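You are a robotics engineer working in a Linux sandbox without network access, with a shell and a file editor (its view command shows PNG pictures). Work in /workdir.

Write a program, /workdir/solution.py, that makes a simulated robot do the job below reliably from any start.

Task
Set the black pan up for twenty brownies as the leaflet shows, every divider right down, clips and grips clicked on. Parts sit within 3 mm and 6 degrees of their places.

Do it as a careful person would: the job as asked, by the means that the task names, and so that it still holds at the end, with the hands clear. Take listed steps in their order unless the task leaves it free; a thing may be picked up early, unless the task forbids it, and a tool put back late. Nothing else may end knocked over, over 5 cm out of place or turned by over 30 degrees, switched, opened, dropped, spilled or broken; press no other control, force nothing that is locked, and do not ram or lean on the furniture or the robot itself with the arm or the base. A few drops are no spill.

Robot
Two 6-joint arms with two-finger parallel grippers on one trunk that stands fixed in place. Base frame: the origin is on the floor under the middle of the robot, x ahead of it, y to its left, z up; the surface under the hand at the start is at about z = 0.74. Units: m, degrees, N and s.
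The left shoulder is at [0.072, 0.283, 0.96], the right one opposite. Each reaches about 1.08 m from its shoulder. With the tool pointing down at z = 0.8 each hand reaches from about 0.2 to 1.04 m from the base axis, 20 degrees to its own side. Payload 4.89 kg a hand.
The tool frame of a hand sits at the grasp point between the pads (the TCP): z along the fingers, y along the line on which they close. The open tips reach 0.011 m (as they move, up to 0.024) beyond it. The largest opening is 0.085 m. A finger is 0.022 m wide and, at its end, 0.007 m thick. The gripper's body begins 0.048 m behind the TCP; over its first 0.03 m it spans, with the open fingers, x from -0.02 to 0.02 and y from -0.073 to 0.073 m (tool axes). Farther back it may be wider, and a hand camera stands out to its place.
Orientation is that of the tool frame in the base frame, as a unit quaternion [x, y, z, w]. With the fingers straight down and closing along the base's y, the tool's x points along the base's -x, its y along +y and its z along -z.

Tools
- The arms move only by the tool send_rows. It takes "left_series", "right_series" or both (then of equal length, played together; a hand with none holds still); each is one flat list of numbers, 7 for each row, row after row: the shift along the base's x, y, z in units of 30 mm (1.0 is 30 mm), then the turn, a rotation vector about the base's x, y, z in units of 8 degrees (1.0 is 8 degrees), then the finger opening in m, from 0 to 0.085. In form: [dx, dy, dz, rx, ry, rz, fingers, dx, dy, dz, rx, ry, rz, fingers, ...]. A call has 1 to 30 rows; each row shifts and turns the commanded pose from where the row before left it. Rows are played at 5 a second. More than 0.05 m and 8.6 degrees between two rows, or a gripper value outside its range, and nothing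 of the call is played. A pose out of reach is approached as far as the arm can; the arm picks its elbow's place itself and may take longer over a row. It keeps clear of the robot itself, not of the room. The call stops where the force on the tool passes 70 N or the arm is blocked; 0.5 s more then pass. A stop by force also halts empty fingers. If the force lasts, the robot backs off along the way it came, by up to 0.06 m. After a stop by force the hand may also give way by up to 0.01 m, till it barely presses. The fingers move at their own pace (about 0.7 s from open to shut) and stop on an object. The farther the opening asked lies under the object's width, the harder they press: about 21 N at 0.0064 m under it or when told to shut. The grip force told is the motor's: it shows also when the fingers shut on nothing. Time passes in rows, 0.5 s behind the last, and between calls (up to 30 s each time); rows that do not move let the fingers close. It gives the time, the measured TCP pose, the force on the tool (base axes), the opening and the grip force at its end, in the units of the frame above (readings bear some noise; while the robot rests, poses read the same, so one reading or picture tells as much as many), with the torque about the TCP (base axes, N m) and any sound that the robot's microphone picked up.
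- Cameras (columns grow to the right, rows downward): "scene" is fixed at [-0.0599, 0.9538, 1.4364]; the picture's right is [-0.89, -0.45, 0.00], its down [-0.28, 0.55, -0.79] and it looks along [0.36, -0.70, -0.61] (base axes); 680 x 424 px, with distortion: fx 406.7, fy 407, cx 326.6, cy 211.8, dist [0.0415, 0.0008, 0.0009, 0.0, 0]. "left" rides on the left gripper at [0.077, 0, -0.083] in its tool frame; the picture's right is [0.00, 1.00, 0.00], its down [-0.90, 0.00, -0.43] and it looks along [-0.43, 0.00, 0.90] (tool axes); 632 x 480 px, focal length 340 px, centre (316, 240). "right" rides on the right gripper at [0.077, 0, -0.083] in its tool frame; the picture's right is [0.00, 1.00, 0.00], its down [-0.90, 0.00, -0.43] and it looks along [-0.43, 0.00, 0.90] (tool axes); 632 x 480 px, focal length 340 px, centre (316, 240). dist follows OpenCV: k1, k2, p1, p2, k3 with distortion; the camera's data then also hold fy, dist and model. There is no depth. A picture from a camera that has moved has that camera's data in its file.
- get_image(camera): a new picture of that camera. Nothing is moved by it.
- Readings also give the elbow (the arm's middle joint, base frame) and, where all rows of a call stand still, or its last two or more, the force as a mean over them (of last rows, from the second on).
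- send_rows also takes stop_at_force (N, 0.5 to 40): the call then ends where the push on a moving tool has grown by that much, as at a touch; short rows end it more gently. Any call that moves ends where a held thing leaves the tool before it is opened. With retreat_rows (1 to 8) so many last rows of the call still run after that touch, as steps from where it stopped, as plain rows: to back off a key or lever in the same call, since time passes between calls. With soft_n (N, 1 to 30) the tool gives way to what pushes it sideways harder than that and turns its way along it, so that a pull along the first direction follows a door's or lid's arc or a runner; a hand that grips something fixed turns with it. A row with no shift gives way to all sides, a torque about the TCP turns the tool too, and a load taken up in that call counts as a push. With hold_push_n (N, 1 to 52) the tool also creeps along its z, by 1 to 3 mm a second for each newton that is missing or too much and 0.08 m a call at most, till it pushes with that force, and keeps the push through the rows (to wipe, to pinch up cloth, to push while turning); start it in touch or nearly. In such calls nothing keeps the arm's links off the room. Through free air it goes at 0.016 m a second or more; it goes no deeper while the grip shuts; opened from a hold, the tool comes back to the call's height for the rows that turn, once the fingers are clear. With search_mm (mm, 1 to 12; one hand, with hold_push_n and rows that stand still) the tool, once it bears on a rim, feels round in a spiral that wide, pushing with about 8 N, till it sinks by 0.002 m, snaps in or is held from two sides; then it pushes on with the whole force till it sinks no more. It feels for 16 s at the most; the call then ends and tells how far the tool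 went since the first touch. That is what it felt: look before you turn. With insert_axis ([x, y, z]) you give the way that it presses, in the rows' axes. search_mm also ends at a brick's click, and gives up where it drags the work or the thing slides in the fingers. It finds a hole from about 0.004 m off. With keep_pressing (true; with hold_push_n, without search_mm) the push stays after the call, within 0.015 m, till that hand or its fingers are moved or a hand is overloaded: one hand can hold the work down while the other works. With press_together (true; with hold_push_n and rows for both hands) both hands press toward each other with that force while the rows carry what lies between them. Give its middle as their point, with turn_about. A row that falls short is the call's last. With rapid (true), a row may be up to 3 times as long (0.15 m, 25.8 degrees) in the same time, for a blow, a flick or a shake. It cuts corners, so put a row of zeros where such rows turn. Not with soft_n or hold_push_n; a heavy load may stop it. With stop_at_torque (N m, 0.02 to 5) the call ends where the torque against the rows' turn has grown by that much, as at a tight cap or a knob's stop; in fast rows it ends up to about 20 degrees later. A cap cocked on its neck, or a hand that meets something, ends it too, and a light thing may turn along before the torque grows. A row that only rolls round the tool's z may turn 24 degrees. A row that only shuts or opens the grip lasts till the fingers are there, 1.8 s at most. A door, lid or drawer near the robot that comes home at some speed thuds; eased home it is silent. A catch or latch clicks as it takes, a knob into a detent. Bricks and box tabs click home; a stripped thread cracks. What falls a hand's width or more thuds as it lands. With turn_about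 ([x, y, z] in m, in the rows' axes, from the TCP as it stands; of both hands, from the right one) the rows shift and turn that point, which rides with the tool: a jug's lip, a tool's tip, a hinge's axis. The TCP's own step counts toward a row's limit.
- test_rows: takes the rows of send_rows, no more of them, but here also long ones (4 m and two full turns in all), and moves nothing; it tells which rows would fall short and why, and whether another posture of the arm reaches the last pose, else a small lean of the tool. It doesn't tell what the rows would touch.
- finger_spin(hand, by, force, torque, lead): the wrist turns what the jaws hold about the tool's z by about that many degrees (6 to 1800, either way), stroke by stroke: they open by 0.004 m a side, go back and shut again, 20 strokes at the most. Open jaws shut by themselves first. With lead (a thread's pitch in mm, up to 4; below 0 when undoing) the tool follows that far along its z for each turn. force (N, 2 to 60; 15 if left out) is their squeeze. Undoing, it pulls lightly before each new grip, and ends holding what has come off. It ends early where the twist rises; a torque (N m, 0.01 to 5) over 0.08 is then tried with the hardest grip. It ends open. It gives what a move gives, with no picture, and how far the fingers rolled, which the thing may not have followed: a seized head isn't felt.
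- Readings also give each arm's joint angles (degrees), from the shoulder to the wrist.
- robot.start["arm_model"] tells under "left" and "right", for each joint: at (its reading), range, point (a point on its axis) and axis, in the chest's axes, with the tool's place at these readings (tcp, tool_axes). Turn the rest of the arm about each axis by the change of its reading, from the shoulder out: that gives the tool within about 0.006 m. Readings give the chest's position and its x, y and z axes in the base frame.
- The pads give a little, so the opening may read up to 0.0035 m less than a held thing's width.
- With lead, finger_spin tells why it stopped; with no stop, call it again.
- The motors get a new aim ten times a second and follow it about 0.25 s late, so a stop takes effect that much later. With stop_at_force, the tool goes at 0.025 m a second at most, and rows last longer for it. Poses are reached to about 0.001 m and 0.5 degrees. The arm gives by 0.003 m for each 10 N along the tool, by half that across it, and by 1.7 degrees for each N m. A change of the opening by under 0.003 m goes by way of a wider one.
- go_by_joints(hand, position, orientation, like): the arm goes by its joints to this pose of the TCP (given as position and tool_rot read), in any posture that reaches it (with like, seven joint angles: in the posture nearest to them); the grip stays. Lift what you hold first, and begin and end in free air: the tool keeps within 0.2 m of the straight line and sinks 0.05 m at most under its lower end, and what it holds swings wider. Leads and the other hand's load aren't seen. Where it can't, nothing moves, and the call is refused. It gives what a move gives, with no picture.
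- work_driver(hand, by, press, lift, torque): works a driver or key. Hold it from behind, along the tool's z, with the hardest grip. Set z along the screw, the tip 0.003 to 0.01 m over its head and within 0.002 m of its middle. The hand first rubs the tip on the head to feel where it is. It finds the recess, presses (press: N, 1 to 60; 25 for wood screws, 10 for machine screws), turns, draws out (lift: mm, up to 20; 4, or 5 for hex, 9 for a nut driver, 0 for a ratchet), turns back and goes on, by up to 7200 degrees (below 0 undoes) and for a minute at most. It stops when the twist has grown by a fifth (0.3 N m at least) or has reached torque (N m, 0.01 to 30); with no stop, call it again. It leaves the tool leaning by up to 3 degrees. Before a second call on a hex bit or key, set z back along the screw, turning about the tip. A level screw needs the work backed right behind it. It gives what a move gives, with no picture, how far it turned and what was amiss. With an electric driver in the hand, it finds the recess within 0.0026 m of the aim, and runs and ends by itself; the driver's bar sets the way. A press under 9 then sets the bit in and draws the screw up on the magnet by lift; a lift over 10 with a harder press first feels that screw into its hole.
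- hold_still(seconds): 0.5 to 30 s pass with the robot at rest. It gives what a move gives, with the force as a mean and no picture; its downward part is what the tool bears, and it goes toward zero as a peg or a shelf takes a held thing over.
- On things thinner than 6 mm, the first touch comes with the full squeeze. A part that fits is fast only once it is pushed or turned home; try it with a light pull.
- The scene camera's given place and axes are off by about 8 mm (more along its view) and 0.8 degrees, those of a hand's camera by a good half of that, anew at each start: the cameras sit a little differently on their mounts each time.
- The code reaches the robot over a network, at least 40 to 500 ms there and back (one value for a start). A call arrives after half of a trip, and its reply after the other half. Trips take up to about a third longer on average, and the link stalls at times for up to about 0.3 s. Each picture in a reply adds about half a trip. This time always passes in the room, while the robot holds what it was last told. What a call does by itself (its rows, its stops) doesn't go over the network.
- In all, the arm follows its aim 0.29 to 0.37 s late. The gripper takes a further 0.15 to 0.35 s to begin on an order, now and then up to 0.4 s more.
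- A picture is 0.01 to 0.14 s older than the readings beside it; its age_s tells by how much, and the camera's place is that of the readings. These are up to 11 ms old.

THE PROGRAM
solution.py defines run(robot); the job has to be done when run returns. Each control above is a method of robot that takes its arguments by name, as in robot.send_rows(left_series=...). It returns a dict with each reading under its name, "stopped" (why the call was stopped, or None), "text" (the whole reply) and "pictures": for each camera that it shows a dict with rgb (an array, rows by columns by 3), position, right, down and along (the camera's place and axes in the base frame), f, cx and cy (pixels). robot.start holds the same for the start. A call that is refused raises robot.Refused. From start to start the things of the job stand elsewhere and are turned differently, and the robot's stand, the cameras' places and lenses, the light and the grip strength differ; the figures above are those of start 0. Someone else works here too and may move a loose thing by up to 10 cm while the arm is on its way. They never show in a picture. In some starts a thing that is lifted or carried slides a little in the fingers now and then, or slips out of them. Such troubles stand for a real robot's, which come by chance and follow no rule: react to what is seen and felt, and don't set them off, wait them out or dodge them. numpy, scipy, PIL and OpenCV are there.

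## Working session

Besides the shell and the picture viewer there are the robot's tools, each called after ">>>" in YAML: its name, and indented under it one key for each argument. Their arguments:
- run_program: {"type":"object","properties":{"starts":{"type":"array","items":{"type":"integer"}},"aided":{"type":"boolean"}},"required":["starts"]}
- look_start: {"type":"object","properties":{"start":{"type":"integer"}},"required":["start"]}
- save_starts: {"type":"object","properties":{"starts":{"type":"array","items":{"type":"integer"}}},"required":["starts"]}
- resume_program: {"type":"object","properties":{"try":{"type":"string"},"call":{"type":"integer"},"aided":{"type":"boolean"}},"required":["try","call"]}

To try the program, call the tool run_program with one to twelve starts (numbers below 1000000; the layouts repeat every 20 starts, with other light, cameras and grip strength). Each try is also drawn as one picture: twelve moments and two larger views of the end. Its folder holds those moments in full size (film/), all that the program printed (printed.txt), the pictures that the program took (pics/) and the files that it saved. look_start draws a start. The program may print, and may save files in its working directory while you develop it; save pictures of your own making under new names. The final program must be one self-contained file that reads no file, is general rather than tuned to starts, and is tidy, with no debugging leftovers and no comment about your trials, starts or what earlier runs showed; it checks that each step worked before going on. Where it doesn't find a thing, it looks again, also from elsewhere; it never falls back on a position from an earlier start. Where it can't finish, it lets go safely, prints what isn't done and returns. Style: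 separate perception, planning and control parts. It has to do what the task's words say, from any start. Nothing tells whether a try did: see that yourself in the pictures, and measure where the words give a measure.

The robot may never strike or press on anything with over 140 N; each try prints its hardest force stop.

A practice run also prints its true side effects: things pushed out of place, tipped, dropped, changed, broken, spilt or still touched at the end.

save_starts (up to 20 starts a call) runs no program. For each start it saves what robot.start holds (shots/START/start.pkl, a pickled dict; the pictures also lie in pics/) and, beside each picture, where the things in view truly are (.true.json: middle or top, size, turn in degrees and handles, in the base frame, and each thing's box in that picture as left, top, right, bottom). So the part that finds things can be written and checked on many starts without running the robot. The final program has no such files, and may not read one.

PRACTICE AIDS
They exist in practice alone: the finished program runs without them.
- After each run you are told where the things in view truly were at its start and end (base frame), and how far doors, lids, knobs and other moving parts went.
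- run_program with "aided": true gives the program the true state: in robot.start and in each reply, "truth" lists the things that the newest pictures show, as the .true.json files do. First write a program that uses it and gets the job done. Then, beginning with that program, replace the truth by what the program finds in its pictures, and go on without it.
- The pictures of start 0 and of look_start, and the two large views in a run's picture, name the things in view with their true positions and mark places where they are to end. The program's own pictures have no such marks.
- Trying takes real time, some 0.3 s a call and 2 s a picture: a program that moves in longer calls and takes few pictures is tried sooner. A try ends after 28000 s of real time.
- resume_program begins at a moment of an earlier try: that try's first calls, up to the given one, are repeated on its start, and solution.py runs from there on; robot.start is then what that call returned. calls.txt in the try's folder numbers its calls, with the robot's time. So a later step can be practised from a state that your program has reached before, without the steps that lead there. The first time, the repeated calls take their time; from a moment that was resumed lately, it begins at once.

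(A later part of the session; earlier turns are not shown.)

```bash
cd /workdir && cat src/c_planning.py src/d_control.py
```

```text
# ======================================================================================
# Planning
# ======================================================================================

SIDE = {'left': 1, 'right': -1}
SHOULDER_AXIS = {hand: np.array([0.06, 0.42 * SIDE[hand], 0.96]) for hand in HANDS}
WRIST_IN_TOOL, WRIST_LINK, WRIST_OFFSET = (0, 0, -0.242), 0.1, 0.134
MOST_TURN, MOST_STRETCH, LOWEST_WRIST, OFF_OTHER_SHOULDER = 160, 0.78, TABLE_Z + 0.14, 0.31
APPROACH = 0.04
HEADROOM = 0.025
RELEASE = 0.01
HANDS_APART = 6 * MM
MEETING_PLACE = (0.44, 0.0, 1.0)


class Seat:
    """Where a part belongs in its base.

    `lip` is how far above that it first meets its guides, `drop` how far above it the fingers may let go.
    """

    def __init__(self, shape, base, x, y, z, yaw, lip, drop=0):
        self.shape, self.base, self.lip, self.drop = shape, base, lip * MM, drop * MM
        self.frame = pose(x * MM, y * MM, z * MM, yaw)
        self.part = None

    @property
    def pose(self):
        return self.base.pose @ self.frame

    def holds(self, part):
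        return distance(part.pose, self.pose) < 1.5 * MM and angle(nearest_turn(part.pose, self.pose), self.pose) < 1.5


def leaflet_steps(world):
    """The seats in the order in which the leaflet fills them."""
    return ([Seat(INSERT, world.pan, 0, 0, 7, 0, 49.2, drop=5)]
            + [Seat(LONG, world.insert, 0, y, 3, 0, 39 if y else 77, drop=5) for y in LONG_ROWS]
            + [Seat(SHORT, world.insert, x, 0, 3, 90, 40, drop=24) for x in SHORT_ROWS]
            + [Seat(CLIP, world.pan, 0, side * 96.2, 51, 0, 6) for side in (1, -1)]
            + [Seat(GRIP, world.pan, side * 152.4, 0, 48, 90, 8) for side in (1, -1)])


def holder_slots():
    return [pose(0, y * MM, 8 * MM) for y in HOLDER_ROWS]


def attitude(hand, frame):
    """The tool's lean from straight down (about x and y), the arm's bearing, and the wrist's turn from it."""
    axis = np.cross([0, 0, -1], frame[:3, 2])
    lean = axis / max(np.linalg.norm(axis), 1e-9) * np.arccos(np.clip(-frame[2, 2], -1, 1))
    yaw = heading(twist(np.r_[0, 0, 0, -lean]) @ frame @ FINGERS_DOWN)
    x, y, _ = apply(frame, WRIST_IN_TOOL) - SHOULDER_AXIS[hand]
    bearing = np.degrees(np.arctan2(y, x) + SIDE[hand] * np.arcsin(min(1, WRIST_OFFSET / np.hypot(x, y))))
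    return np.r_[np.degrees(lean[:2]), bearing, wrap(yaw - bearing)]


def between(hand, start, goal, stride, swing=7.5):
    """Tool poses from start to goal in even steps, turning the way round that the wrist allows."""
    first, last = (attitude(hand, frame) @ [[1, 0, 0], [0, 1, 0], [0, 0, 1], [0, 0, 1]] for frame in (start, goal))
    count = int(np.ceil(max(distance(start, goal) / stride, np.linalg.norm(last - first) / swing, 1)))
    frames = []
    for share in np.linspace(0, 1, count + 1):
        lean_x, lean_y, yaw = first + (last - first) * share
        frames.append(twist(np.radians([0, 0, 0, lean_x, lean_y, 0])) @ pose(yaw=yaw) @ FINGERS_DOWN)
        frames[-1][:3, 3] = start[:3, 3] + (goal[:3, 3] - start[:3, 3]) * share
    return frames


def forearm_end(hand, frame):
    """How far ahead of the shoulder and above it the forearm ends."""
    ahead, aside, up = pose(yaw=attitude(hand, frame)[2])[:3, :3].T
    link = np.cross(aside, frame[:3, 2])
    end = apply(frame, WRIST_IN_TOOL) + WRIST_LINK * link / np.linalg.norm(link) - SHOULDER_AXIS[hand]
    return end @ ahead, end @ up


def overreach(hand, frame, margin=0.0):
    """How far the forearm ends beyond the reach of a bent elbow; below zero, how much too near the shoulder."""
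    ahead, above = forearm_end(hand, frame)
    return ahead - np.clip(ahead, 0.16 - 0.42 * above + margin, np.sqrt(max(0, MOST_STRETCH ** 2 - above ** 2)))


def within_reach(hand, frame, margin=0.0):
    """The pose, shifted toward the shoulder or away from it as far as the arm needs."""
    return pose(*apply(pose(yaw=attitude(hand, frame)[2]), [-overreach(hand, frame, margin), 0, 0])) @ frame


def strain(hand, frame):
    """How awkward a tool pose is for a hand: about 0 is easy, infinity is impossible."""
    lean_x, lean_y, _, turn = attitude(hand, frame)
    wrist = apply(frame, WRIST_IN_TOOL)
    height = min(wrist[2], SHOULDER_AXIS[hand][2] + forearm_end(hand, frame)[1])
    crowded = np.linalg.norm(wrist[:2] - SHOULDER_AXIS[hand][:2] * [1, -1]) < OFF_OTHER_SHOULDER
    if abs(turn) > MOST_TURN or overreach(hand, frame, 5 * MM) or height < LOWEST_WRIST or crowded:
        return np.inf
    return (turn / MOST_TURN) ** 2 + (np.hypot(lean_x, lean_y) / 30) ** 2 + 3 * (0.2 - SIDE[hand] * frame[1, 3])


def legs(hand, stops):
    """(start, goal) of the straight moves through the stops, bent outward where they would crowd the shoulder."""
    frames = stops[:1]
    for start, goal in zip(stops, stops[1:]):
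        frames += [within_reach(hand, frame, 0.025) for frame in between(hand, start, goal, 0.09, 30)[1:-1]
                   if overreach(hand, frame, 0.01) < 0] + [goal]
    return list(zip(frames, frames[1:]))


def parking(hand):
    return pose(0.42, 0.6 * SIDE[hand], 1.05) @ FINGERS_DOWN


def viewpoint(target, yaw, slant, reach):
    """The tool pose whose camera looks at the target along the heading `yaw`, `slant` off the vertical."""
    frame = pose(yaw=yaw, pitch=CAMERA_TILT - slant) @ FINGERS_DOWN
    eye = frame @ CAMERA_IN_TOOL
    frame[:3, 3] = target - eye[:3, 2] * reach - eye[:3, 3]
    return frame


def route(world, hand, start, goal, opening, load=None):
    """Waypoints to the goal: straight if that is free, else up, across at the lowest free height, and down."""
    fingers, carried = gripper_boxes(opening), [load.part] if load else []

    def room(frame):
        result = world.clearance(fingers, frame, *carried)
        return min(result, world.clearance(load.part.shape.boxes, frame @ load.pose, *carried)) if load else result

    def free(first, last):
        return all(room(frame) > HEADROOM for leg in legs(hand, [first, last]) for frame in between(hand, *leg, 0.02, 10))

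    if free(start, goal):
        return [goal]
    for level in np.arange(min(start[2, 3], goal[2, 3]), 1.15, 0.01):
        up, over = (within_reach(hand, raised(frame, max(0, level - frame[2, 3]))) for frame in (start, goal))
        if free(up, over):
            break
    return [frame for frame, end in ((up, start), (over, goal)) if distance(frame, end) > MM] + [goal]


class Grasp:
    """A tool pose in a part's frame. `roll` is how far round the part's length it comes from the top.

    With a `fit_for_work` grasp the part can be set down upright. `grope` is how far the fingertips
    feel on for what a flat part lies on.
    """

    def __init__(self, frame, width, opening, roll, cost, grope):
        self.frame, self.width, self.opening, self.roll, self.cost, self.grope = frame, width, opening, roll, cost, grope
        self.fit_for_work = roll == 0 and lowest(gripper_boxes(width), frame) > MM

    def holds(self, opening):
        return max(0.45 * self.width, self.width - 4 * MM) < opening < self.width + 2 * MM

    def squared(self, in_hand):
        """The pose of the part in the hand once the pads have centred it and turned it flat."""
        return twist(untwist(in_hand @ self.frame) * [1, 0, 1, 0, 1, 0]) @ inverse(self.frame)


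class Load:
    """A part in a hand, with its pose in the tool frame; that is `sure` if it was taken from a known rest."""

    def __init__(self, part, grasp, in_hand):
        self.part, self.grasp, self.pose, self.sure = part, grasp, in_hand, False

    def tool_at(self, part_pose):
        return part_pose @ inverse(self.pose)


@functools.lru_cache(maxsize=None)
def grasps(shape):
    """All the ways to take hold of a shape. Only the fingertips' corners get a hold on a flat plate's edges."""
    if shape is INSERT:
        sites = [(pose(side * 117.5 * MM, 0, shape.size[2], yaw=90), 3 * MM, 38 * MM, 0, 0) for side in (1, -1)]
    else:
        sites = []
        for roll, share in itertools.product((0, 90, 180, 270), (0, 0.2, -0.2, 0.3, -0.3, 0.4, -0.4)):
            width, height = shape.size[[2, 1] if roll % 180 else [1, 2]]
            top = pose(*shape.middle) @ pose(roll=roll) @ pose(share * shape.size[0], 0, height / 2)
            sites.append((top, width, height, roll, 12 * abs(share)))
    deepest = {INSERT: 34 * MM, SHORT: 17.5 * MM}.get(shape, 20 * MM)
    leans = (0, 15, -15, 30, -30) + ((60, -60) if shape in BLOCKS else ())
    result = []
    for (top, width, height, roll, cost), lean, flip, (spare, tight) in itertools.product(
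            sites, leans, (0, 180), ((18 * MM, 0), (7 * MM, 2))):
        flat = height < 5 * MM
        depth = min(deepest, height - (0 if flat else 3 * MM) - 11 * MM * abs(np.sin(np.radians(lean))))
        if not flat or abs(lean) == 30:
            frame = top @ pose(z=-depth, yaw=flip, pitch=lean) @ FINGERS_DOWN @ pose(z=-tip_reach(width))
            result.append(Grasp(frame, width, width + spare, roll, cost + tight + abs(lean) / 60, 3.5 * MM * flat))
    return result


def fingers_fit(world, part, tool, grasp, opening):
    """Whether the hand has room at the tool pose and on its way there."""
    return all(world.clearance(gripper_boxes(width), tool @ pose(z=-back - grasp.grope), part) > -0.5 * MM
               for width, back in ((grasp.width, 0), (opening, 0), (opening, APPROACH / 2), (opening, APPROACH)))


def cheapest_first(choices):
    """Sorts (cost, ...) tuples, leaving out the impossible ones."""
    return sorted((choice for choice in choices if np.isfinite(choice[0])), key=lambda choice: choice[0])


def possible_picks(world, part, frame):
    """(cost, hand, grasp) for each way in which the part can be taken from above if it lies at this pose."""
    for grasp in grasps(part.shape):
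        tool = frame @ grasp.frame
        if tool[2, 2] < -0.45 and fingers_fit(world, part, tool, grasp, grasp.opening):
            cost = grasp.cost + 0.5 * part.failed_grasps.count(grasp)
            yield from cheapest_first((cost + strain(hand, tool), hand, grasp) for hand in HANDS)


def pick_choices(world, part):
    return cheapest_first(possible_picks(world, part, part.pose))


def drag_choices(world, part):
    """(hand, tool pose, shift) with which the shut fingertips can draw a part to where it can be taken."""
    shape, fingers = part.shape, gripper_boxes(0)

    def free(boxes, frame, shift, margin):
        return all(world.room(boxes, pose(*shift * share) @ frame, part) > margin for share in np.linspace(0, 1, 5))

    touches = []
    for share, yaw, pitch, roll in itertools.product((0, 0.2, -0.2, 0.4, -0.4), range(0, 360, 30), (0, 25, 50), (0, 25, 50)):
        section = np.array([[shape.low, shape.high]]) * [0, 1, 1] + [share * shape.size[0], 0, 0]
        points = apply(part.pose, corners(section)[0])
        tool = pose(*points.mean(0), yaw, pitch, roll) @ FINGERS_DOWN @ pose(z=-tip_reach(0))
        tool = raised(tool, points[:, 2].max() - lowest(fingers, tool))
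        if pitch * roll == 0 and free(fingers, tool, -APPROACH * tool[:3, 2], 3 * MM):
            touches += [(4 * abs(share) + strain(hand, tool), hand, tool) for hand in HANDS]
    touching = min(0, world.room(shape.boxes, part.pose, part)) - MM
    for length, direction in itertools.product((0.035, 0.06, 0.1), range(0, 360, 30)):
        shift = apply(pose(yaw=direction), [length, 0, 0])
        if (free(shape.boxes, part.pose, shift, touching) and world.on_worktop(shape, pose(*shift) @ part.pose)
                and all(any(possible_picks(world, part, pose(*shift * share) @ part.pose)) for share in (0.6, 1))):
            yield from ((hand, tool, shift) for _, hand, tool in cheapest_first(touches)[:12] if free(fingers, tool, shift, 3 * MM))


def seat_choices(world, hand, load, tool, seat):
    """(cost, turn) for each way round in which a part, so held, can go into its seat."""
    choices, opening = [], load.grasp.width + RELEASE
    for turn in (np.eye(4), HALF_TURN):
        there = load.tool_at(seat.pose @ turn)
        if fingers_fit(world, load.part, raised(there, seat.drop), load.grasp, opening):
            choices.append((strain(hand, there) + angle(tool, there) / 180, turn))
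    return cheapest_first(choices)


def rest_choices(world, hand, load, tool):
    """(cost, pose) for the free places on the table where a held part can be put down."""
    shape, choices = load.part.shape, []
    for x, y, yaw in itertools.product(np.arange(0.28, 0.7, 0.035), np.arange(-0.36, 0.72, 0.035), range(0, 360, 45)):
        frame = pose(x, y, 0, yaw, roll=-load.grasp.roll)
        frame = raised(frame, TABLE_Z - lowest(shape.boxes, frame))
        choices.append((strain(hand, load.tool_at(frame)) + 8 * distance(tool, load.tool_at(frame)), frame))
    return ((cost, frame) for cost, frame in cheapest_first(choices)
            if world.on_worktop(shape, frame) and world.room(shape.boxes, frame, load.part) > 0.02
            and world.room(gripper_boxes(load.grasp.opening), load.tool_at(frame), load.part) > 0.01)


@functools.lru_cache(maxsize=None)
def second_grasps(shape, grasp):
    """The best few grasps, fit for work, that leave room for a hand that already holds the part."""
    def apart(second):
        return all(gap(gripper_boxes(grasp.opening), grasp.frame @ pose(z=-ours),
                       gripper_boxes(second.opening), second.frame @ pose(z=-theirs)) > HANDS_APART
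                   for ours, theirs in ((0, 0), (APPROACH, 0), (0, APPROACH)))

    roomy = [second for second in grasps(shape) if second.fit_for_work and second.opening > second.width + RELEASE]
    return list(itertools.islice(filter(apart, sorted(roomy, key=lambda second: second.cost)), 8))


def handover_choices(hand, other_hand, shape, grasp):
    """(cost, pose of the part, grasp) with which the other hand can take a part over, both hands from above."""
    choices = []
    for second in second_grasps(shape, grasp):
        leftward = (apply(grasp.frame, [0, 0, -0.2]) - apply(second.frame, [0, 0, -0.2])) * SIDE[hand]
        forward = np.cross(leftward, -grasp.frame[:3, 2] - second.frame[:3, 2])
        if np.linalg.norm(forward) > 0.05:
            axes = np.array([forward, leftward, np.cross(forward, leftward)])
            held = pose(*-shape.middle)
            held[:3] = axes / np.linalg.norm(axes, axis=1, keepdims=True) @ held[:3]
            for yaw in (0, 35, -35):
                frame = pose(*MEETING_PLACE, yaw) @ held
                effort = strain(hand, frame @ grasp.frame) + strain(other_hand, frame @ second.frame)
                choices.append((2 * second.cost + effort + abs(yaw) / 50, frame, second))
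    return cheapest_first(choices)


def tipped(home, shape, end, offset, pitch, roll):
    """A pose off `home` in which one lower corner, at the end +1 or -1, is the lowest point.

    offset: that corner's shift toward its end, toward its side, and up.
    """
    corner = pose(end * shape.high[0], shape.high[1])
    return home @ pose(end * offset[0], *offset[1:]) @ corner @ pose(pitch=end * pitch, roll=-roll) @ inverse(corner)


# ======================================================================================
# Control
# ======================================================================================

WIDE_OPEN = 0.085


class Setback(Exception):
    """A step didn't work; the job looks again and retries."""


class Arm:
    """One arm with its gripper and camera. `readings` is shared with the other arm."""

    def __init__(self, robot, hand, readings, world):
        self.robot, self.hand, self.readings, self.world = robot, hand, readings, world
        self.camera, self.other, self.load = Camera(), None, None
        self.asked = min(WIDE_OPEN, self.opening)
        self.sounds, self.dropped = '', False

    @property
    def pose(self):
        frame = pose(*self.readings[self.hand + '_position'])
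        frame[:3, :3] = Rotation.from_quat(self.readings[self.hand + '_tool_rot']).as_matrix()
        return frame

    @property
    def opening(self):
        return self.readings[self.hand + '_opening']

    @property
    def load_askew(self):
        """Whether the part has tipped in the fingers, which prises them open."""
        return self.opening > self.load.grasp.width + 1.3 * MM

    def _rows(self, frames):
        return [[*(after[:3, 3] - before[:3, 3]) / 0.03, *np.degrees(untwist(after @ inverse(before))[3:]) / 8, self.asked]
                for before, after in zip(frames, frames[1:])]

    def _series(self, rows):
        return {self.hand + '_series': [float(value) for row in rows for value in row]}

    def _send(self, rows, **options):
        """Plays the rows and tells whether they were stopped."""
        stopped = None
        while rows and not stopped:
            reply = self.robot.send_rows(**self._series(rows[:30]), **options)
            self.readings.update(reply)
            self.sounds += str(reply.get('heard') or '')
            stopped, rows = reply['stopped'], rows[30:]
        self.dropped = 'left the tool' in (stopped or '')
        self._track_load()
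        return bool(stopped)

    def _track_load(self):
        if self.load:
            part = self.load.part
            self.world.put(part, self.pose @ self.load.pose)
            if self.dropped or not self.load.grasp.holds(min(self.opening, self.load.grasp.width)):
                self.load, part.lost = None, True
                raise Setback(f'the {part.shape.name} slipped out of the fingers')

    def check_load(self):
        """Makes sure that the part is still in the fingers."""
        self._send(self._rows([self.pose] * 2))

    def reaches(self, *goals):
        """Whether the tool can pass through these poses, one after the other."""
        rows = [row for leg in legs(self.hand, [self.pose, *goals]) for row in self._rows(between(self.hand, *leg, 0.4, 70))]
        try:
            return 'fall short' not in self.robot.test_rows(**self._series(rows))['text']
        except self.robot.Refused:
            return False

    def move(self, goal, stride=0.03, still=0):
        """Goes straight to the goal through free air."""
        if self._send(self._rows(between(self.hand, self.pose, goal, stride) + [goal] * still)) and self.dropped:
            self._send(self._rows(between(self.hand, self.pose, goal, stride) + [goal] * still))
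        if distance(self.pose, goal) > 0.012 or angle(self.pose, goal) > 4:
            raise Setback(f'the {self.hand} hand fell short of its goal')

    def way_to(self, goal):
        """Waypoints that lead round whatever is in the way; None if the arm cannot follow them."""
        way = route(self.world, self.hand, self.pose, goal, max(self.asked, self.opening), self.load)
        return way if self.reaches(*way) else None

    def follow(self, way, still=0):
        for _, frame in legs(self.hand, [self.pose, *way]):
            self.move(frame, 0.025 if self.load else 0.035, still if frame is way[-1] else 0)

    def travel(self, goal, still=0):
        way = self.way_to(goal)
        if way is None:
            raise Setback(f'the {self.hand} hand has no way to its goal')
        self.follow(way, still)

    def settle(self, goal):
        """Closes in on a near goal till the readings agree with it."""
        for _ in range(3):
            if distance(self.pose, goal) < 0.8 * MM and angle(self.pose, goal) < 0.3:
                return
            self._send(self._rows(between(self.hand, self.pose, goal, 5 * MM, 1.5) + [goal]), soft_n=30)

    def feel(self, goal, force, stride=4 * MM, give=30):
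        """Goes slowly toward the goal, giving way sideways above `give`. Tells whether a touch stopped it."""
        return self._send(self._rows(between(self.hand, self.pose, goal, stride, 1.5)), stop_at_force=force, soft_n=give)

    def wipe(self, shift, push):
        """Shifts the fingertips while they press on what they touch."""
        frames = [self.pose] * 4 + between(self.hand, self.pose, pose(*shift) @ self.pose, 4 * MM)
        self._send(self._rows(frames), hold_push_n=push, soft_n=15)

    def grip(self, opening):
        self.asked = float(opening)
        self._send(self._rows([self.pose] * 2))

    def grasp(self, part, grasp):
        """Goes to a part and shuts the fingers on it. Gives it as a load; None if they didn't get it."""
        tool = part.pose @ grasp.frame
        self.asked = grasp.opening
        self.travel(tool @ pose(z=-APPROACH))
        self.settle(tool @ pose(z=-APPROACH + 5 * MM))
        if grasp.grope:
            self.feel(tool @ pose(z=-2 * grasp.grope), 5)
            self.feel(tool @ pose(z=grasp.grope), 3, stride=MM)
        else:
            self.feel(tool, 5)
        if distance(self.pose, tool) > 3 * MM + grasp.grope:
            return None
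        tool = self.pose
        self.grip(grasp.width - 7 * MM if grasp.grope else 0)
        if not grasp.holds(self.opening):
            return None
        load = Load(part, grasp, grasp.squared(inverse(tool) @ part.pose))
        self.world.put(part, self.pose @ load.pose)
        return load

    def withdraw(self, opening, length=APPROACH):
        """Opens the fingers and draws them back."""
        self.grip(opening)
        self.move(self.pose @ pose(z=-length), 0.015)

    def let_go(self):
        """Releases the part and gives it."""
        load, self.load = self.load, None
        self.withdraw(load.grasp.width + RELEASE)
        return load.part

    def park(self):
        if distance(self.pose, parking(self.hand)) > 0.02:
            self.travel(parking(self.hand))

    def alone(self):
        """This arm, with the other one out of its way."""
        self.other.park()
        return self

    def look(self):
        reply = self.robot.get_image(camera=self.hand)
        self.readings.update(reply)
        return View(self.camera, reply['pictures'][self.hand], self.pose[:3, 3], self.opening,
                    (self.other.pose, gripper_boxes(self.other.opening)))
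```

```bash
cd /workdir && cat src/e_job.py
```

```text
# ======================================================================================
# The job
# ======================================================================================

ATTEMPTS = 12
TABLE_MIDDLE, TABLE_RADIUS = (0.48, 0.17), 0.55
OVERVIEWS = ((('left', 0.47, 0.5, 0), ('right', 0.45, -0.04, 0)),
             (('right', 0.45, -0.3, 0), ('right', 0.5, 0.1, 80), ('left', 0.45, 0.25, -80), ('left', 0.55, 0.68, 0)))
ALL_ROUND = ((-130, 30, 0.34), (-70, 30, 0.34), (0, 0, 0.4), (0, 35, 0.34), (70, 30, 0.34), (130, 30, 0.34))
TRIES = np.array([(0, 0), (0, 1.3), (0, -1.3), (1.5, 0), (-1.5, 0), (0, 2.6), (0, -2.6)]) * MM
HOVER = 14 * MM


class Lookout:
    """Takes the pictures and keeps the world's poses up to date."""

    def __init__(self, world, arms, seats):
        self.world, self.arms, self.seats = world, arms, seats

    def free_arm(self, place):
        """An arm with nothing in its hand, on the place's side if possible, with the other one parked."""
        return min(self.arms.values(), key=lambda arm: (arm.load is not None, SIDE[arm.hand] * (0.05 - place[1]))).alone()

    def aim(self, arm, target, yaws, slant, reach):
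        """Turns the camera on the target along the first heading that the arm can take; tells whether it could."""
        arm.asked = arm.asked if arm.load else WIDE_OPEN
        for extra, yaw in itertools.product((0, 0.07), yaws):
            tool = viewpoint(target, yaw, slant, reach + extra)
            if np.isfinite(strain(arm.hand, tool)) and self.world.clearance(gripper_boxes(WIDE_OPEN), tool) > 0.03:
                way = arm.way_to(tool)
                if way:
                    arm.follow(way, still=2)
                    return True
        return False

    def look_round(self, arm, target, directions):
        """Views of the target from those of the (heading, slant, distance) that the arm can take."""
        return [arm.look() for yaw, slant, reach in directions if self.aim(arm, target, [yaw], slant, reach)]

    def overview(self, spots):
        return [view for hand, x, y, yaw in spots
                for view in self.look_round(self.arms[hand].alone(), np.array([x, y, TABLE_Z]), [(yaw, 0, 0.48)])]

    def correct(self, views, thing):
        """Corrects the pose of a thing that stands on the table or in its base; tells whether it shows there."""
        result = best_fit(views, thing.shape, thing.pose, IN_ITS_BASE if thing.on else STANDING, self.world.others(thing))
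        if result.holds():
            self.world.put(thing, result.pose)
        return result.holds()

    def refit(self, views, thing):
        if not self.correct(views, thing):
            self.lose(thing)

    def confirm(self, views, thing):
        """Makes sure that whatever the views show of a thing is where it should be."""
        result = fit(views, thing.shape, thing.pose, BARELY, self.world.others(thing), reaches=(4, 3, 2))
        if result.count >= 25 and result.support < 0.35:
            self.lose(thing)

    def lose(self, thing):
        thing.lost, thing.on = True, None
        raise Setback(f'the {thing.shape.name} is not where it was')

    def spot(self, views, thing, centre, radius, fallen=False):
        """Searches the views for a thing that stands on the table, or has fallen; tells whether it shows."""
        if fallen:
            seats = [seat.pose for seat in self.seats if seat.shape is thing.shape and seat.base.known]
            frame = any_pose(views, self.world, thing, centre, radius, seats)
        else:
            frame = standing_pose(views, self.world, thing, centre, radius)
        if frame is not None:
            self.world.put(thing, frame if thing.pose is None else nearest_turn(frame, thing.pose))
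        return frame is not None

    def find_near(self, thing, turn):
        """Looks for a thing from all round its last place; `turn` varies the viewpoints."""
        place, fallen = np.r_[thing.middle[:2], TABLE_Z + 0.025], thing.shape not in (PAN, HOLDER)
        views = self.look_round(self.free_arm(place), place, [(yaw + turn, *rest) for yaw, *rest in ALL_ROUND])
        for base in (self.world.pan, self.world.holder):
            if base.known and np.linalg.norm(base.middle - place) < 0.22:
                self.correct(views, base)
        return any(self.spot(views, thing, place, radius, fallen) for radius in (0.12, 0.22))

    def find(self, thing):
        """Looks for a lost thing, first round its last place and then all over the table."""
        thing.searches += 1
        turn = wrap(23 * (thing.searches - 1), 60)
        if thing.pose is not None and self.find_near(thing, turn):
            return
        views = []
        for spots in OVERVIEWS:
            views += self.overview(spots)
            if self.spot(views, thing, TABLE_MIDDLE, TABLE_RADIUS, thing.shape not in (PAN, HOLDER)):
                thing.lost = True
                if self.find_near(thing, turn + 15):
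                    return
        raise Setback(f'the {thing.shape.name} is nowhere to be seen')

    def calibrate(self):
        """Finds the pan and fits both cameras' mounts to views of it from all sides. Gives all the views."""
        overviews = []
        for spots in OVERVIEWS:
            overviews += self.overview(spots)
            for _, rough in search(overviews, PAN, standing_poses(overviews, PAN, TABLE_MIDDLE, 0.3), number=3)[:1]:
                across = wrap(heading(rough.pose) - 90, 180)
                directions = [(across - 90, 0, 0.27), (across, 25, 0.36), (across + 90, 12, 0.27), (across + 90, 30, 0.36)]
                views = [view for hand in ('right', 'left')
                         for view in self.look_round(self.arms[hand].alone(), apply(rough.pose, PAN.middle), directions)]
                result = fit(views + overviews, PAN, rough.pose, reaches=(14, 10, 6, 4, 3, 2, 2), calibrate=True)
                if result.holds(0.75):
                    self.world.put(self.world.pan, result.pose)
                    return overviews, views
                for arm in self.arms.values():
                    arm.camera.mount = np.eye(4)
        raise Setback('the pan is nowhere to be seen')

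    def survey(self):
        """Finds everything that the job needs, and the leaflet that it has to keep clear of."""
        world = self.world
        overviews, close_views = self.calibrate()
        frame = leaflet_pose(overviews[1:2] + close_views[1::2])
        if frame is not None:
            world.put(world.leaflet, frame)
        for thing in world.things:
            if thing.lost and thing.shape in (HOLDER, INSERT, *BLOCKS):
                if not self.spot(overviews, thing, TABLE_MIDDLE, TABLE_RADIUS):
                    self.find(thing)
        self.read_holder()
        world.note_worktop()

    def read_holder(self):
        """Notes which slots hold the brass dividers and which the steel ones."""
        world, holder = self.world, self.world.holder
        across = wrap(heading(holder.pose) - 90, 180)
        views = self.look_round(self.free_arm(holder.middle), holder.middle, [(across, 20, 0.33), (across + 90, 0, 0.33)])
        self.refit(views, holder)
        slots = sorted((holder.pose @ slot for slot in holder_slots()), key=lambda slot: brassiness(views, slot))
        for divider, slot in zip([thing for thing in world.things if thing.shape in DIVIDERS], slots):
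            world.put(divider, slot)
            divider.on = holder
        self.refit(views, holder)

    def review_pan(self, arm):
        """Measures the pan and the insert in it from above, and gives the views."""
        pan, insert = self.world.pan, self.world.insert
        across = wrap(heading(pan.pose) - 90, 180)
        if not self.aim(arm, pan.middle, [across, across + 90, across - 90], 5, 0.3):
            raise Setback('the pan cannot be seen from above')
        views = [arm.look()]
        self.refit(views, pan)
        if insert.on is pan:
            self.correct(views, insert)
        return views

    def inspect(self, arm):
        """Shows a held divider to the other hand's camera, to learn how it sits in the fingers."""
        load = arm.load
        shown = [pose(*MEETING_PLACE, yaw) @ pose(*-load.part.shape.middle) for yaw in (0, 180)]
        shown = min(shown, key=lambda frame: strain(arm.hand, load.tool_at(frame)))
        arm.alone().travel(load.tool_at(shown), still=2)
        facing = 90 * SIDE[arm.hand]
        views = self.look_round(arm.other, load.part.middle, [(facing - 22, 50, 0.3), (facing + 22, 50, 0.3)])
        arm.alone()
        self.correct_load(views, arm)

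    def correct_load(self, views, arm):
        """Learns from the other hand's views how a part sits in the fingers."""
        arm.check_load()
        load = arm.load
        play = IN_THE_FINGERS[[0, 2, 1, 3, 5, 4]] if load.grasp.roll % 180 else IN_THE_FINGERS
        result = best_fit(views, load.part.shape, load.part.pose, play, self.world.others(load.part))
        if result.holds(0.5):
            load.pose = load.grasp.squared(inverse(arm.pose) @ result.pose)
            self.world.put(load.part, arm.pose @ load.pose)


class Job:
    def __init__(self, robot):
        self.world, readings = World(), dict(robot.start)
        left, right = (Arm(robot, hand, readings, self.world) for hand in HANDS)
        left.other, right.other = right, left
        self.arms = {'left': left, 'right': right}
        self.seats = leaflet_steps(self.world)
        self.lookout = Lookout(self.world, self.arms, self.seats)

    @property
    def loaded_arm(self):
        return next((arm for arm in self.arms.values() if arm.load), None)

    # Taking ----------------------------------------------------------------------------

    def choose(self, seat):
        """The free part for a seat: one that has strayed goes first, else the nearest."""
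        taken = [other.part for other in self.seats]
        free = [thing for thing in self.world.things if thing.shape is seat.shape and thing not in taken]
        return min(free, key=lambda thing: (thing.on is not None, distance(thing.pose, seat.pose)))

    def way_in(self, arm, load, seat, *via):
        """The way round in which the arm can bring its load into the seat; None if it cannot."""
        for _, turn in seat_choices(self.world, arm.hand, load, via[-1] if via else arm.pose, seat):
            there = load.tool_at(seat.pose @ turn)
            if arm.alone().reaches(*via, raised(there, 0.1), there):
                return turn
        return None

    def fetch(self, part, seat=None):
        """Gets a part into a hand with a grasp that is fit for work, and for the seat if one is given."""
        choices = pick_choices(self.world, part)

        def way_there(grasp):
            tool = part.pose @ grasp.frame
            return raised(tool, 0.08), tool, raised(tool, 0.08)

        for _, hand, grasp in [choice for choice in choices if choice[2].fit_for_work][:30]:
            arm, load = self.arms[hand], Load(part, grasp, inverse(grasp.frame))
            if self.way_in(arm, load, seat, *way_there(grasp)) is not None if seat else arm.alone().reaches(*way_there(grasp)):
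                self.pick(arm, part, grasp)
                return arm
        relays = [(cost + more, self.arms[hand], grasp, frame, second) for cost, hand, grasp in choices[:60]
                  for more, frame, second in handover_choices(hand, self.arms[hand].other.hand, part.shape, grasp)[:2]]
        for _, arm, grasp, frame, second in cheapest_first(relays)[:30]:
            if arm.alone().reaches(*way_there(grasp), frame @ grasp.frame) and arm.other.reaches(frame @ second.frame):
                self.pick(arm, part, grasp)
                self.hand_over(arm, frame, second)
                return arm.other
        self.draw_clear(part)
        self.lookout.lose(part)

    def draw_clear(self, part):
        """Presses the shut fingertips lightly on a part that is hemmed in, and draws it into the open."""
        for hand, tool, shift in itertools.islice(drag_choices(self.world, part), 30):
            arm, before = self.arms[hand], tool @ pose(z=-APPROACH)
            if arm.alone().reaches(raised(before, 0.08), tool, pose(*shift) @ tool):
                arm.asked = 0
                arm.travel(before)
                arm.feel(raised(tool, 3 * MM), 3)
                arm.feel(raised(tool, -8 * MM), 4, stride=MM)
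                arm.wipe(shift, 5)
                arm.move(raised(arm.pose, 8 * MM))
                arm.withdraw(0)
                self.world.put(part, pose(*shift) @ part.pose)
                return

    def pick(self, arm, part, grasp):
        lookout, witness = self.lookout, part.on or part
        at_rest = witness.shape not in DIVIDERS and standing(witness.pose)
        yaw = heading(part.pose @ grasp.frame @ FINGERS_DOWN)
        if at_rest and lookout.aim(arm, witness.middle, [yaw, 0, yaw + 180], 10, 0.19 if witness.shape in BLOCKS else 0.33):
            lookout.refit([arm.look()], witness)
        try:
            load = arm.grasp(part, grasp)
            if load is None:
                lookout.lose(part)
            if at_rest:
                lookout.confirm([arm.look()], witness)
        except Setback:
            part.failed_grasps.append(grasp)
            arm.withdraw(grasp.opening)
            raise
        load.sure, part.on, arm.load = at_rest, None, load
        arm.feel(raised(arm.pose, 0.02), 15)

    def hand_over(self, giver, frame, grasp):
        """Holds the part out at a pose, where the other hand takes it with the grasp."""
        taker, part = giver.other, giver.load.part
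        giver.travel(giver.load.tool_at(frame))
        taker.asked = grasp.opening
        taker.travel(part.pose @ grasp.frame @ pose(z=-0.12), still=2)
        if part.shape in BLOCKS:
            self.lookout.correct_load([taker.look()], giver)
        load = taker.grasp(part, grasp)
        if load is None:
            taker.withdraw(grasp.opening, 0.12)
            giver.check_load()
            raise Setback(f'the {part.shape.name} could not be handed over')
        opening, giver.load, taker.load = giver.load.grasp.opening, None, load
        giver.withdraw(opening, 0.12)

    def put_down(self, arm):
        """Sets whatever the arm holds on a free place on the table."""
        load = arm.load
        for _, frame in itertools.islice(rest_choices(self.world, arm.hand, load, arm.pose), 30):
            tool = load.tool_at(frame)
            if arm.alone().reaches(raised(tool, 0.1), tool):
                arm.travel(raised(tool, 2 * HOVER))
                arm.feel(raised(tool, -8 * MM), 4 if load.part.shape is INSERT else 3, stride=2 * MM)
                arm.let_go().lost = True
                return
        raise Setback(f'there is no place to put the {load.part.shape.name} down')

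    # Seating ---------------------------------------------------------------------------

    def height_left(self, arm, home):
        return (inverse(home) @ arm.pose @ arm.load.pose)[2, 3]

    def gauge(self, arm, seat, home):
        """Learns how far the insert has slid in the fingers by touching the pan's rim with the held end."""
        load = arm.load
        over_rim = home @ pose(np.sign(load.grasp.frame[0, 3]) * 6 * MM, 0, seat.lip)
        arm.settle(load.tool_at(raised(over_rim, 2 * HOVER)))
        if arm.feel(load.tool_at(raised(over_rim, -HOVER)), 4, stride=2 * MM):
            load.pose = load.pose @ pose(z=seat.lip - self.height_left(arm, home))

    def lean_in(self, arm, seat, home):
        """Dips one end in, the insert's by a corner, feels for the wall at that end, levels the part and lowers it."""
        load, shape = arm.load, seat.shape
        end = -1 if load.grasp.frame[0, 3] > 0 else 1
        roll, aside = (3, 2.5 * MM) if shape is INSERT else (0, 0)
        dipped, short = seat.lip - 5 * MM, (2 if load.sure else 3.5) * MM

        def tool(offset, pitch=5, roll=0):
            return load.tool_at(tipped(home, shape, end, offset, pitch, roll))

        if shape is INSERT:
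            self.gauge(arm, seat, home)
        arm.settle(tool((-short, -aside, seat.lip + HOVER), roll=roll))
        if arm.feel(tool((-short, -aside, dipped), roll=roll), 2, stride=2 * MM):
            return False
        if aside:
            arm.feel(tool((-short, 0.8 * aside, dipped), roll=roll), 3, stride=1.5 * MM)
            if arm.feel(tool((-short, 0.8 * aside, dipped)), 2, stride=2 * MM):
                return False
        arm.feel(tool((6 * MM, 0, dipped)), 2.2, stride=0.6 * MM)
        corner = apply(inverse(home) @ arm.pose @ load.pose, [end * shape.high[0], 0, 0])
        shift = end * corner[0] - shape.high[0] + 0.2 * MM
        if arm.feel(tool((shift, 0, dipped), pitch=0), 3, stride=2 * MM):
            return False
        arm.feel(tool((shift, 0, -4 * MM), pitch=0), 4, give=2)
        return self.height_left(arm, home) < 13 * MM

    def slot_in(self, arm, seat, home):
        """Lowers a short divider till the fingers stand on the long ones; it drops the rest when let go."""
        arm.settle(arm.load.tool_at(raised(home, seat.lip + HOVER)))
        arm.feel(arm.load.tool_at(raised(home, 14 * MM)), 4, give=2)
        return self.height_left(arm, home) < 28 * MM

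    def click_on(self, arm, seat, home):
        """Presses a clip or a grip on till it snaps; where no snap is heard, a light pull tells."""
        arm.settle(arm.load.tool_at(raised(home, seat.lip + HOVER)))
        arm.sounds = ''
        arm.feel(arm.load.tool_at(raised(home, -8 * MM)), 9, stride=2 * MM, give=2)
        if 'snap' in arm.sounds:
            return True
        arm.feel(raised(arm.pose, 2 * MM), 15)
        return arm.feel(raised(arm.pose, 8 * MM), 4, stride=MM)

    def press_down(self, arm, seat):
        """Presses on a part with the shut fingers; tells whether it is right down."""
        tool = nearest_turn(seat.pose @ pose(z=seat.shape.size[2] + tip_reach(0)) @ FINGERS_DOWN, arm.pose)
        if not np.isfinite(strain(arm.hand, tool)):
            tool = tool @ HALF_TURN
        if distance(arm.pose, tool) > 2 * APPROACH or angle(arm.pose, tool) > 5 or np.linalg.norm((arm.pose - tool)[:2, 3]) > 4 * MM:
            arm.travel(raised(tool, APPROACH / 2))
        arm.grip(0)
        arm.feel(raised(tool, -4 * MM), 6 if seat.shape in DIVIDERS else 9, give=2)
        height = arm.pose[2, 3] - tool[2, 3]
        arm.move(raised(arm.pose, APPROACH))
        return abs(height) < 2.2 * MM

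    def place(self, arm, seat):
        load, turn = arm.load, self.way_in(arm, arm.load, seat)
        if turn is None:
            self.put_down(arm)
            raise Setback(f'the {seat.shape.name} cannot be put in as it is held')
        home = seat.pose @ turn
        method = {INSERT: self.lean_in, LONG: self.lean_in, SHORT: self.slot_in}.get(seat.shape, self.click_on)
        arm.travel(load.tool_at(raised(home, seat.lip + 2 * HOVER)), still=2)
        self.lookout.confirm([arm.look()], self.world.pan)
        for offset in TRIES:
            if arm.load_askew:
                break
            if method(arm, seat, home @ pose(*offset)):
                self.world.put(arm.let_go(), home)
                return
            arm.feel(raised(arm.pose, max(0, seat.lip + HOVER - self.height_left(arm, home))), 8)
        self.back_out(arm)
        raise Setback(f'the {seat.shape.name} does not go in')

    def back_out(self, arm):
        """Lifts a part well clear of the pan; one that hangs askew is not carried but lowered till it rests, and let go."""
        if arm.load_askew:
            arm.feel(raised(arm.pose, -0.08), 4, give=2)
            arm.let_go().lost = True
        else:
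            arm.feel(raised(arm.pose, 0.05), 8)

    def fill(self, seat):
        """Brings a part into its seat and makes sure of it."""
        arm = self.loaded_arm
        part = arm.load.part if arm else self.choose(seat)
        fell_in = arm is None and seat.holds(part)
        if fell_in:
            arm = self.lookout.free_arm(part.middle)
        else:
            arm = arm or self.fetch(part, seat if part.shape in DIVIDERS or standing(part.pose) else None)
            if not arm.load.sure:
                self.remeasure(arm)
            self.place(arm, seat)
        if (part.shape in DIVIDERS or fell_in and part.shape in BLOCKS) and not self.press_down(arm, seat):
            self.lookout.lose(part)
        part.on = seat.base
        views = self.lookout.review_pan(arm)
        self.lookout.confirm(views, part)
        seat.part = part

    # Recovering ------------------------------------------------------------------------

    def remeasure(self, arm):
        """Learns how a part sits in the hand: a divider is inspected, anything else is put down and taken afresh."""
        if arm.load.part.shape in DIVIDERS:
            self.lookout.inspect(arm)
        else:
            name = arm.load.part.shape.name
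            self.put_down(arm)
            raise Setback(f'the {name} has to be taken afresh')

    def recover(self):
        """After a setback: finds what is lost and measures the pan again."""
        for thing in self.world.things:
            if thing.lost and thing is not self.world.leaflet:
                self.lookout.find(thing)
        if self.loaded_arm:
            self.loaded_arm.load.sure = False
        self.lookout.review_pan(self.lookout.free_arm(self.world.pan.middle))

    def attempt(self, step, *arguments, recover=None):
        """Runs a step till it works, or gives up; tells which."""
        for count in range(ATTEMPTS):
            try:
                if count and recover:
                    recover()
                step(*arguments)
                return True
            except Setback as setback:
                print('Setback:', setback)
        return False

    def check_all(self):
        """Looks at the finished pan; a part that doesn't show in its seat is seen to again."""
        views = self.lookout.review_pan(self.lookout.free_arm(self.world.pan.middle))
        for seat in self.seats:
            try:
                if seat.part is None:
                    self.fill(seat)
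                else:
                    self.lookout.confirm(views, seat.part)
            except Setback:
                seat.part = None
                raise

    def leave(self):
        """Frees the hands and takes them clear of the work."""
        if self.loaded_arm:
            self.put_down(self.loaded_arm)
        for arm in self.arms.values():
            arm.park()

    def run(self):
        done = (self.attempt(self.lookout.survey)
                and all(self.attempt(self.fill, seat, recover=self.recover) for seat in self.seats)
                and self.attempt(self.check_all, recover=self.recover))
        self.attempt(self.leave)
        missing = [seat.shape.name for seat in self.seats if seat.part is None]
        print('The pan is set up.' if done else 'Not done: ' + (', '.join(missing) or 'the last check'))


def run(robot):
    Job(robot).run()
```

```bash
cd /workdir && cat dev/debug.py | head -120; ls runs | tail -30; cat dev/mk.sh dev/s.sh
```

```text
# ---- development harness (not part of the program) ----
import pickle as _pk, traceback as _tb, time as _time
np.set_printoptions(precision=1, suppress=True, linewidth=220)
_LOG = open('log.txt', 'w'); _N = [0]; _J = [None]; _TRUTH = {}
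def log(*a):
    print('%6.1f' % _J[0].arms['left'].readings['t'], *a, file=_LOG); _LOG.flush()
def _e(T):
    u = untwist(T); return np.r_[u[:3] * 1000, np.degrees(u[3:])]
_KEY = {'pan': 'baking pan', 'insert': 'insert', 'holder': 'holder'}
def _true(thing):
    L = [t for t in _J[0].arms['left'].readings.get('truth') or [] if _KEY.get(thing.shape.name, thing.shape.name) in t['name']]
    if not L or thing.pose is None: return ''
    t = min(L, key=lambda t: np.linalg.norm(t['centre'] - thing.middle))
    return 'err %s yaw %.1f tilt %.1f/%s' % ((thing.middle - t['centre']) * 1000, wrap(heading(thing.pose) - t['yaw'], 90), tilt(thing.pose), t['tilt'])
_look = Arm.look
def look(self):
    get = self.robot.get_image; keep = {}
    reply = get(camera=self.hand); self.readings.update(reply); p = reply['pictures'][self.hand]
    other = (self.other.pose, gripper_boxes(self.other.opening))
    v = View(self.camera, p, self.pose[:3, 3], self.opening, other)
    _N[0] += 1; v.n = _N[0]
    ok, png = cv2.imencode('.png', p['rgb'][..., ::-1]); open('%03d.png' % _N[0], 'wb').write(png.tobytes())
    _pk.dump(dict(pic={k: x for k, x in p.items() if k != 'rgb'}, hand=self.hand, tcp=self.pose[:3, 3], opening=self.opening, other=other, truth=reply.get('truth'),
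                  mount=self.camera.mount, white=self.camera.white, t=self.readings['t'],
                  world=[(t.shape.name, t.pose, t.lost, self.world.things.index(t.on) if t.on else None) for t in self.world.things]), open('%03d.pkl' % _N[0], 'wb'))
    log('   pic', _N[0], self.hand)
    return v
Arm.look = look
def _wrap(cls, name, before=None, after=None):
    f = getattr(cls, name)
    def g(self, *a, **k):
        s = before(self, *a, **k) if before else None
        try: r = f(self, *a, **k)
        except Setback as e:
            if not getattr(e, 'seen', 0): log('SETBACK in', name, e); e.seen = 1
            raise
        if after: after(self, s, r, *a, **k)
        return r
    setattr(cls, name, g)
_FITS = []
_fit0 = fit
def fit(*a, **k):
    r = _fit0(*a, **k); _FITS.append(r); return r
def _sup(): return ' '.join('%.2f/%d' % (f.support, f.count) for f in sorted(_FITS, key=lambda f: -f.support)[:2])
def _clear(self, *a, **k): _FITS.clear()
def _b_refit(self, views, thing, *a, **k): _FITS.clear(); return thing.pose.copy()
_wrap(Lookout, 'correct', _b_refit, lambda self, s, r, views, thing, *a, **k: log('  correct', thing.shape.name, r, _sup(), _e(inverse(s) @ thing.pose), _true(thing)))
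_wrap(Lookout, 'confirm', _clear, lambda self, s, r, views, thing: log('  confirm', thing.shape.name, _sup(), _true(thing)))
_wrap(Lookout, 'spot', lambda self, *a, **k: (_FITS.clear(), _time.time())[1], lambda self, s, r, views, thing, *a, **k: log('  spot', thing.shape.name, r, _sup(), _true(thing), '%.0fs' % (_time.time() - s), 'pics', [v.n for v in views], 'index', self.world.things.index(thing), a[1:], thing.pose is not None and thing.middle * 1000))
_wrap(Lookout, 'lose', lambda self, thing: log('  lose', thing.shape.name, _sup(), _true(thing)))
_wrap(Lookout, 'find', lambda self, thing: log(' find', thing.shape.name))
_wrap(Lookout, 'correct_load', lambda self, v, arm: (_FITS.clear(), arm.load.pose.copy())[1], lambda self, s, r, v, arm: (self.world.put(arm.load.part, arm.pose @ arm.load.pose), log('  inspect', _sup(), _e(inverse(s) @ arm.load.pose), _true(arm.load.part))))
_wrap(Job, 'fill', lambda self, seat: log('== fill', seat.shape.name, seat.frame[:3, 3] * 1000))
_wrap(Job, 'check_all', lambda self: log('== check'))
_wrap(Job, 'put_down', lambda self, arm: (log(' put_down', arm.hand), arm.load.part)[1], lambda self, s, r, arm: log('  down at', s.middle * 1000))
_wrap(Job, 'hand_over', lambda self, arm, frame, g: log(' hand_over', attitude(arm.hand, arm.load.tool_at(frame)), attitude(arm.other.hand, frame @ g.frame), 'at', g.frame[:3, 3] * 1000))
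_wrap(Job, 'pick', lambda self, arm, part, g, *a, **k: log(' pick', arm.hand, part.shape.name, part.middle * 1000, 'roll', g.roll, 'at', g.frame[:3, 3] * 1000, 'open %.0f' % (g.opening * 1000), 'att', attitude(arm.hand, part.pose @ g.frame)))
_wrap(Arm, 'grasp', None, lambda self, s, r, part, g: log('  held', r is not None, self.opening, self.readings[self.hand + '_finger_force'], r and _e(r.pose @ g.frame), self.readings[self.hand + '_wrist_force']))
for _m in ('lean_in', 'slot_in', 'click_on'):
    _wrap(Job, _m, None, lambda self, s, r, arm, seat, home, *a, _m=_m: log(' ', _m, r, _e(inverse(home) @ arm.pose @ arm.load.pose), arm.sounds[-60:]))
_wrap(Job, 'press_down', None, lambda self, s, r, arm, home, *a: log('  press', r))
_pc = pick_choices
def pick_choices(world, part):
    t = _time.time(); r = _pc(world, part); log('  choices', len(r), sum(c[2].fit_for_work for c in r), '%.1fs' % (_time.time() - t)); return r
_wrap(Arm, 'feel', None, lambda self, s, r, goal, force, *a, **k: log('    feel', force, r, _e(inverse(goal) @ self.pose), self.readings[self.hand + '_wrist_force'], self.readings[self.hand + '_ft_torque']))
_wrap(Arm, 'settle', lambda self, goal: self.readings['t'], lambda self, s, r, goal: log('    settle %.1fs' % (self.readings['t'] - s), _e(inverse(goal) @ self.pose)))
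_wrap(Arm, 'move', None, None)
_wrap(Arm, 'wipe', lambda self, *a: self.pose, lambda self, s, r, *a: log('  wipe', (self.pose - s)[:3, 3] * 1000, self.readings[self.hand + '_wrist_force'], self.readings['stopped']))
_send0 = Arm._send
def _send(self, rows, **k):
    r = _send0(self, rows, **k)
    if r and 'stop_at_force' not in k: log('    STOPPED', self.hand, self.readings['stopped'])
    return r
Arm._send = _send
_wrap(Arm, 'reaches', None, lambda self, s, r, *g: r or log('    no reach', self.hand, g[-1][:3, 3] * 1000, attitude(self.hand, g[-1])))
def run(robot):
    _J[0] = job = Job(robot)
    try: job.run() if 'experiment' not in globals() else experiment(job, robot)
    except Exception: print(_tb.format_exc()[-900:]); log(_tb.format_exc())
    import resource; log('RSS', resource.getrusage(resource.RUSAGE_SELF).ru_maxrss // 1024, 'CPU %.0f' % _time.process_time())
_wrap(Job, 'gauge', lambda self, arm, *a: arm.load.pose.copy(), lambda self, s, r, arm, *a: log('  gauge', _e(inverse(s) @ arm.load.pose)[2], arm.opening))
027_start9
028_start2
029_start2
030_start22
030_start30
030_start31
030_start32
030_start33
030_start34
031_start0
031_start3
031_start30
031_start41
031_start44
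031_start45
031_start46
031_start9
032_start30
033_start0
033_start30
033_start41
033_start47
033_start48
033_start55
034_start25
034_start28
034_start29
034_start35
034_start39
034_start41
#!/bin/bash
# mk.sh [debug [experiment.py]]
cd /workdir; cat src/*.py > solution.py
[ -n "$1" ] && cat dev/debug.py >> solution.py
[ -n "$2" ] && cat $2 >> solution.py
python3 -c "import ast;ast.parse(open('solution.py').read())" && wc -l solution.py
#!/bin/bash
# short summary of runs
for d in /workdir/runs/$1*; do echo "## $(basename $d)"; grep "TRIAL\|DROP\|wipe\|spot.*True)\|STOP\|SETB\|Error\|held F\|inspect\|_on False\|_in False\|press False\|down at\|hand_over\|RSS\|choices 0" $d/log.txt | sed 's/pics.*True)//' | cut -c1-${2:-150}; tail -1 $d/printed.txt; done
```

```bash
cd /workdir && grep -h -i "confirm" runs/0[23]*/log.txt | head -5; grep -i -c "confirm" runs/034*/log.txt
```

```text
 125.1   confirm insert 1.00/89 err [ 1.  -0.9  0.6] yaw 0.2 tilt 0.2/0
 225.3   confirm insert 0.99/88 err [ 0.2 -0.2 -0. ] yaw 0.2 tilt 0.5/0
 236.6   confirm pan 0.99/90 err [-0.2  0.5  2.4] yaw -0.2 tilt 0.0/0
 279.7   confirm insert 1.00/122 err [-0.7  0.1  0. ] yaw -0.2 tilt 0.0/0
 300.2   confirm holder 0.96/26 err [ 0.  -0.1 -0. ] yaw 0.1 tilt 0.0/0
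runs/034_start25/log.txt:49
runs/034_start28/log.txt:48
runs/034_start29/log.txt:48
runs/034_start35/log.txt:48
runs/034_start39/log.txt:48
runs/034_start41/log.txt:50
```

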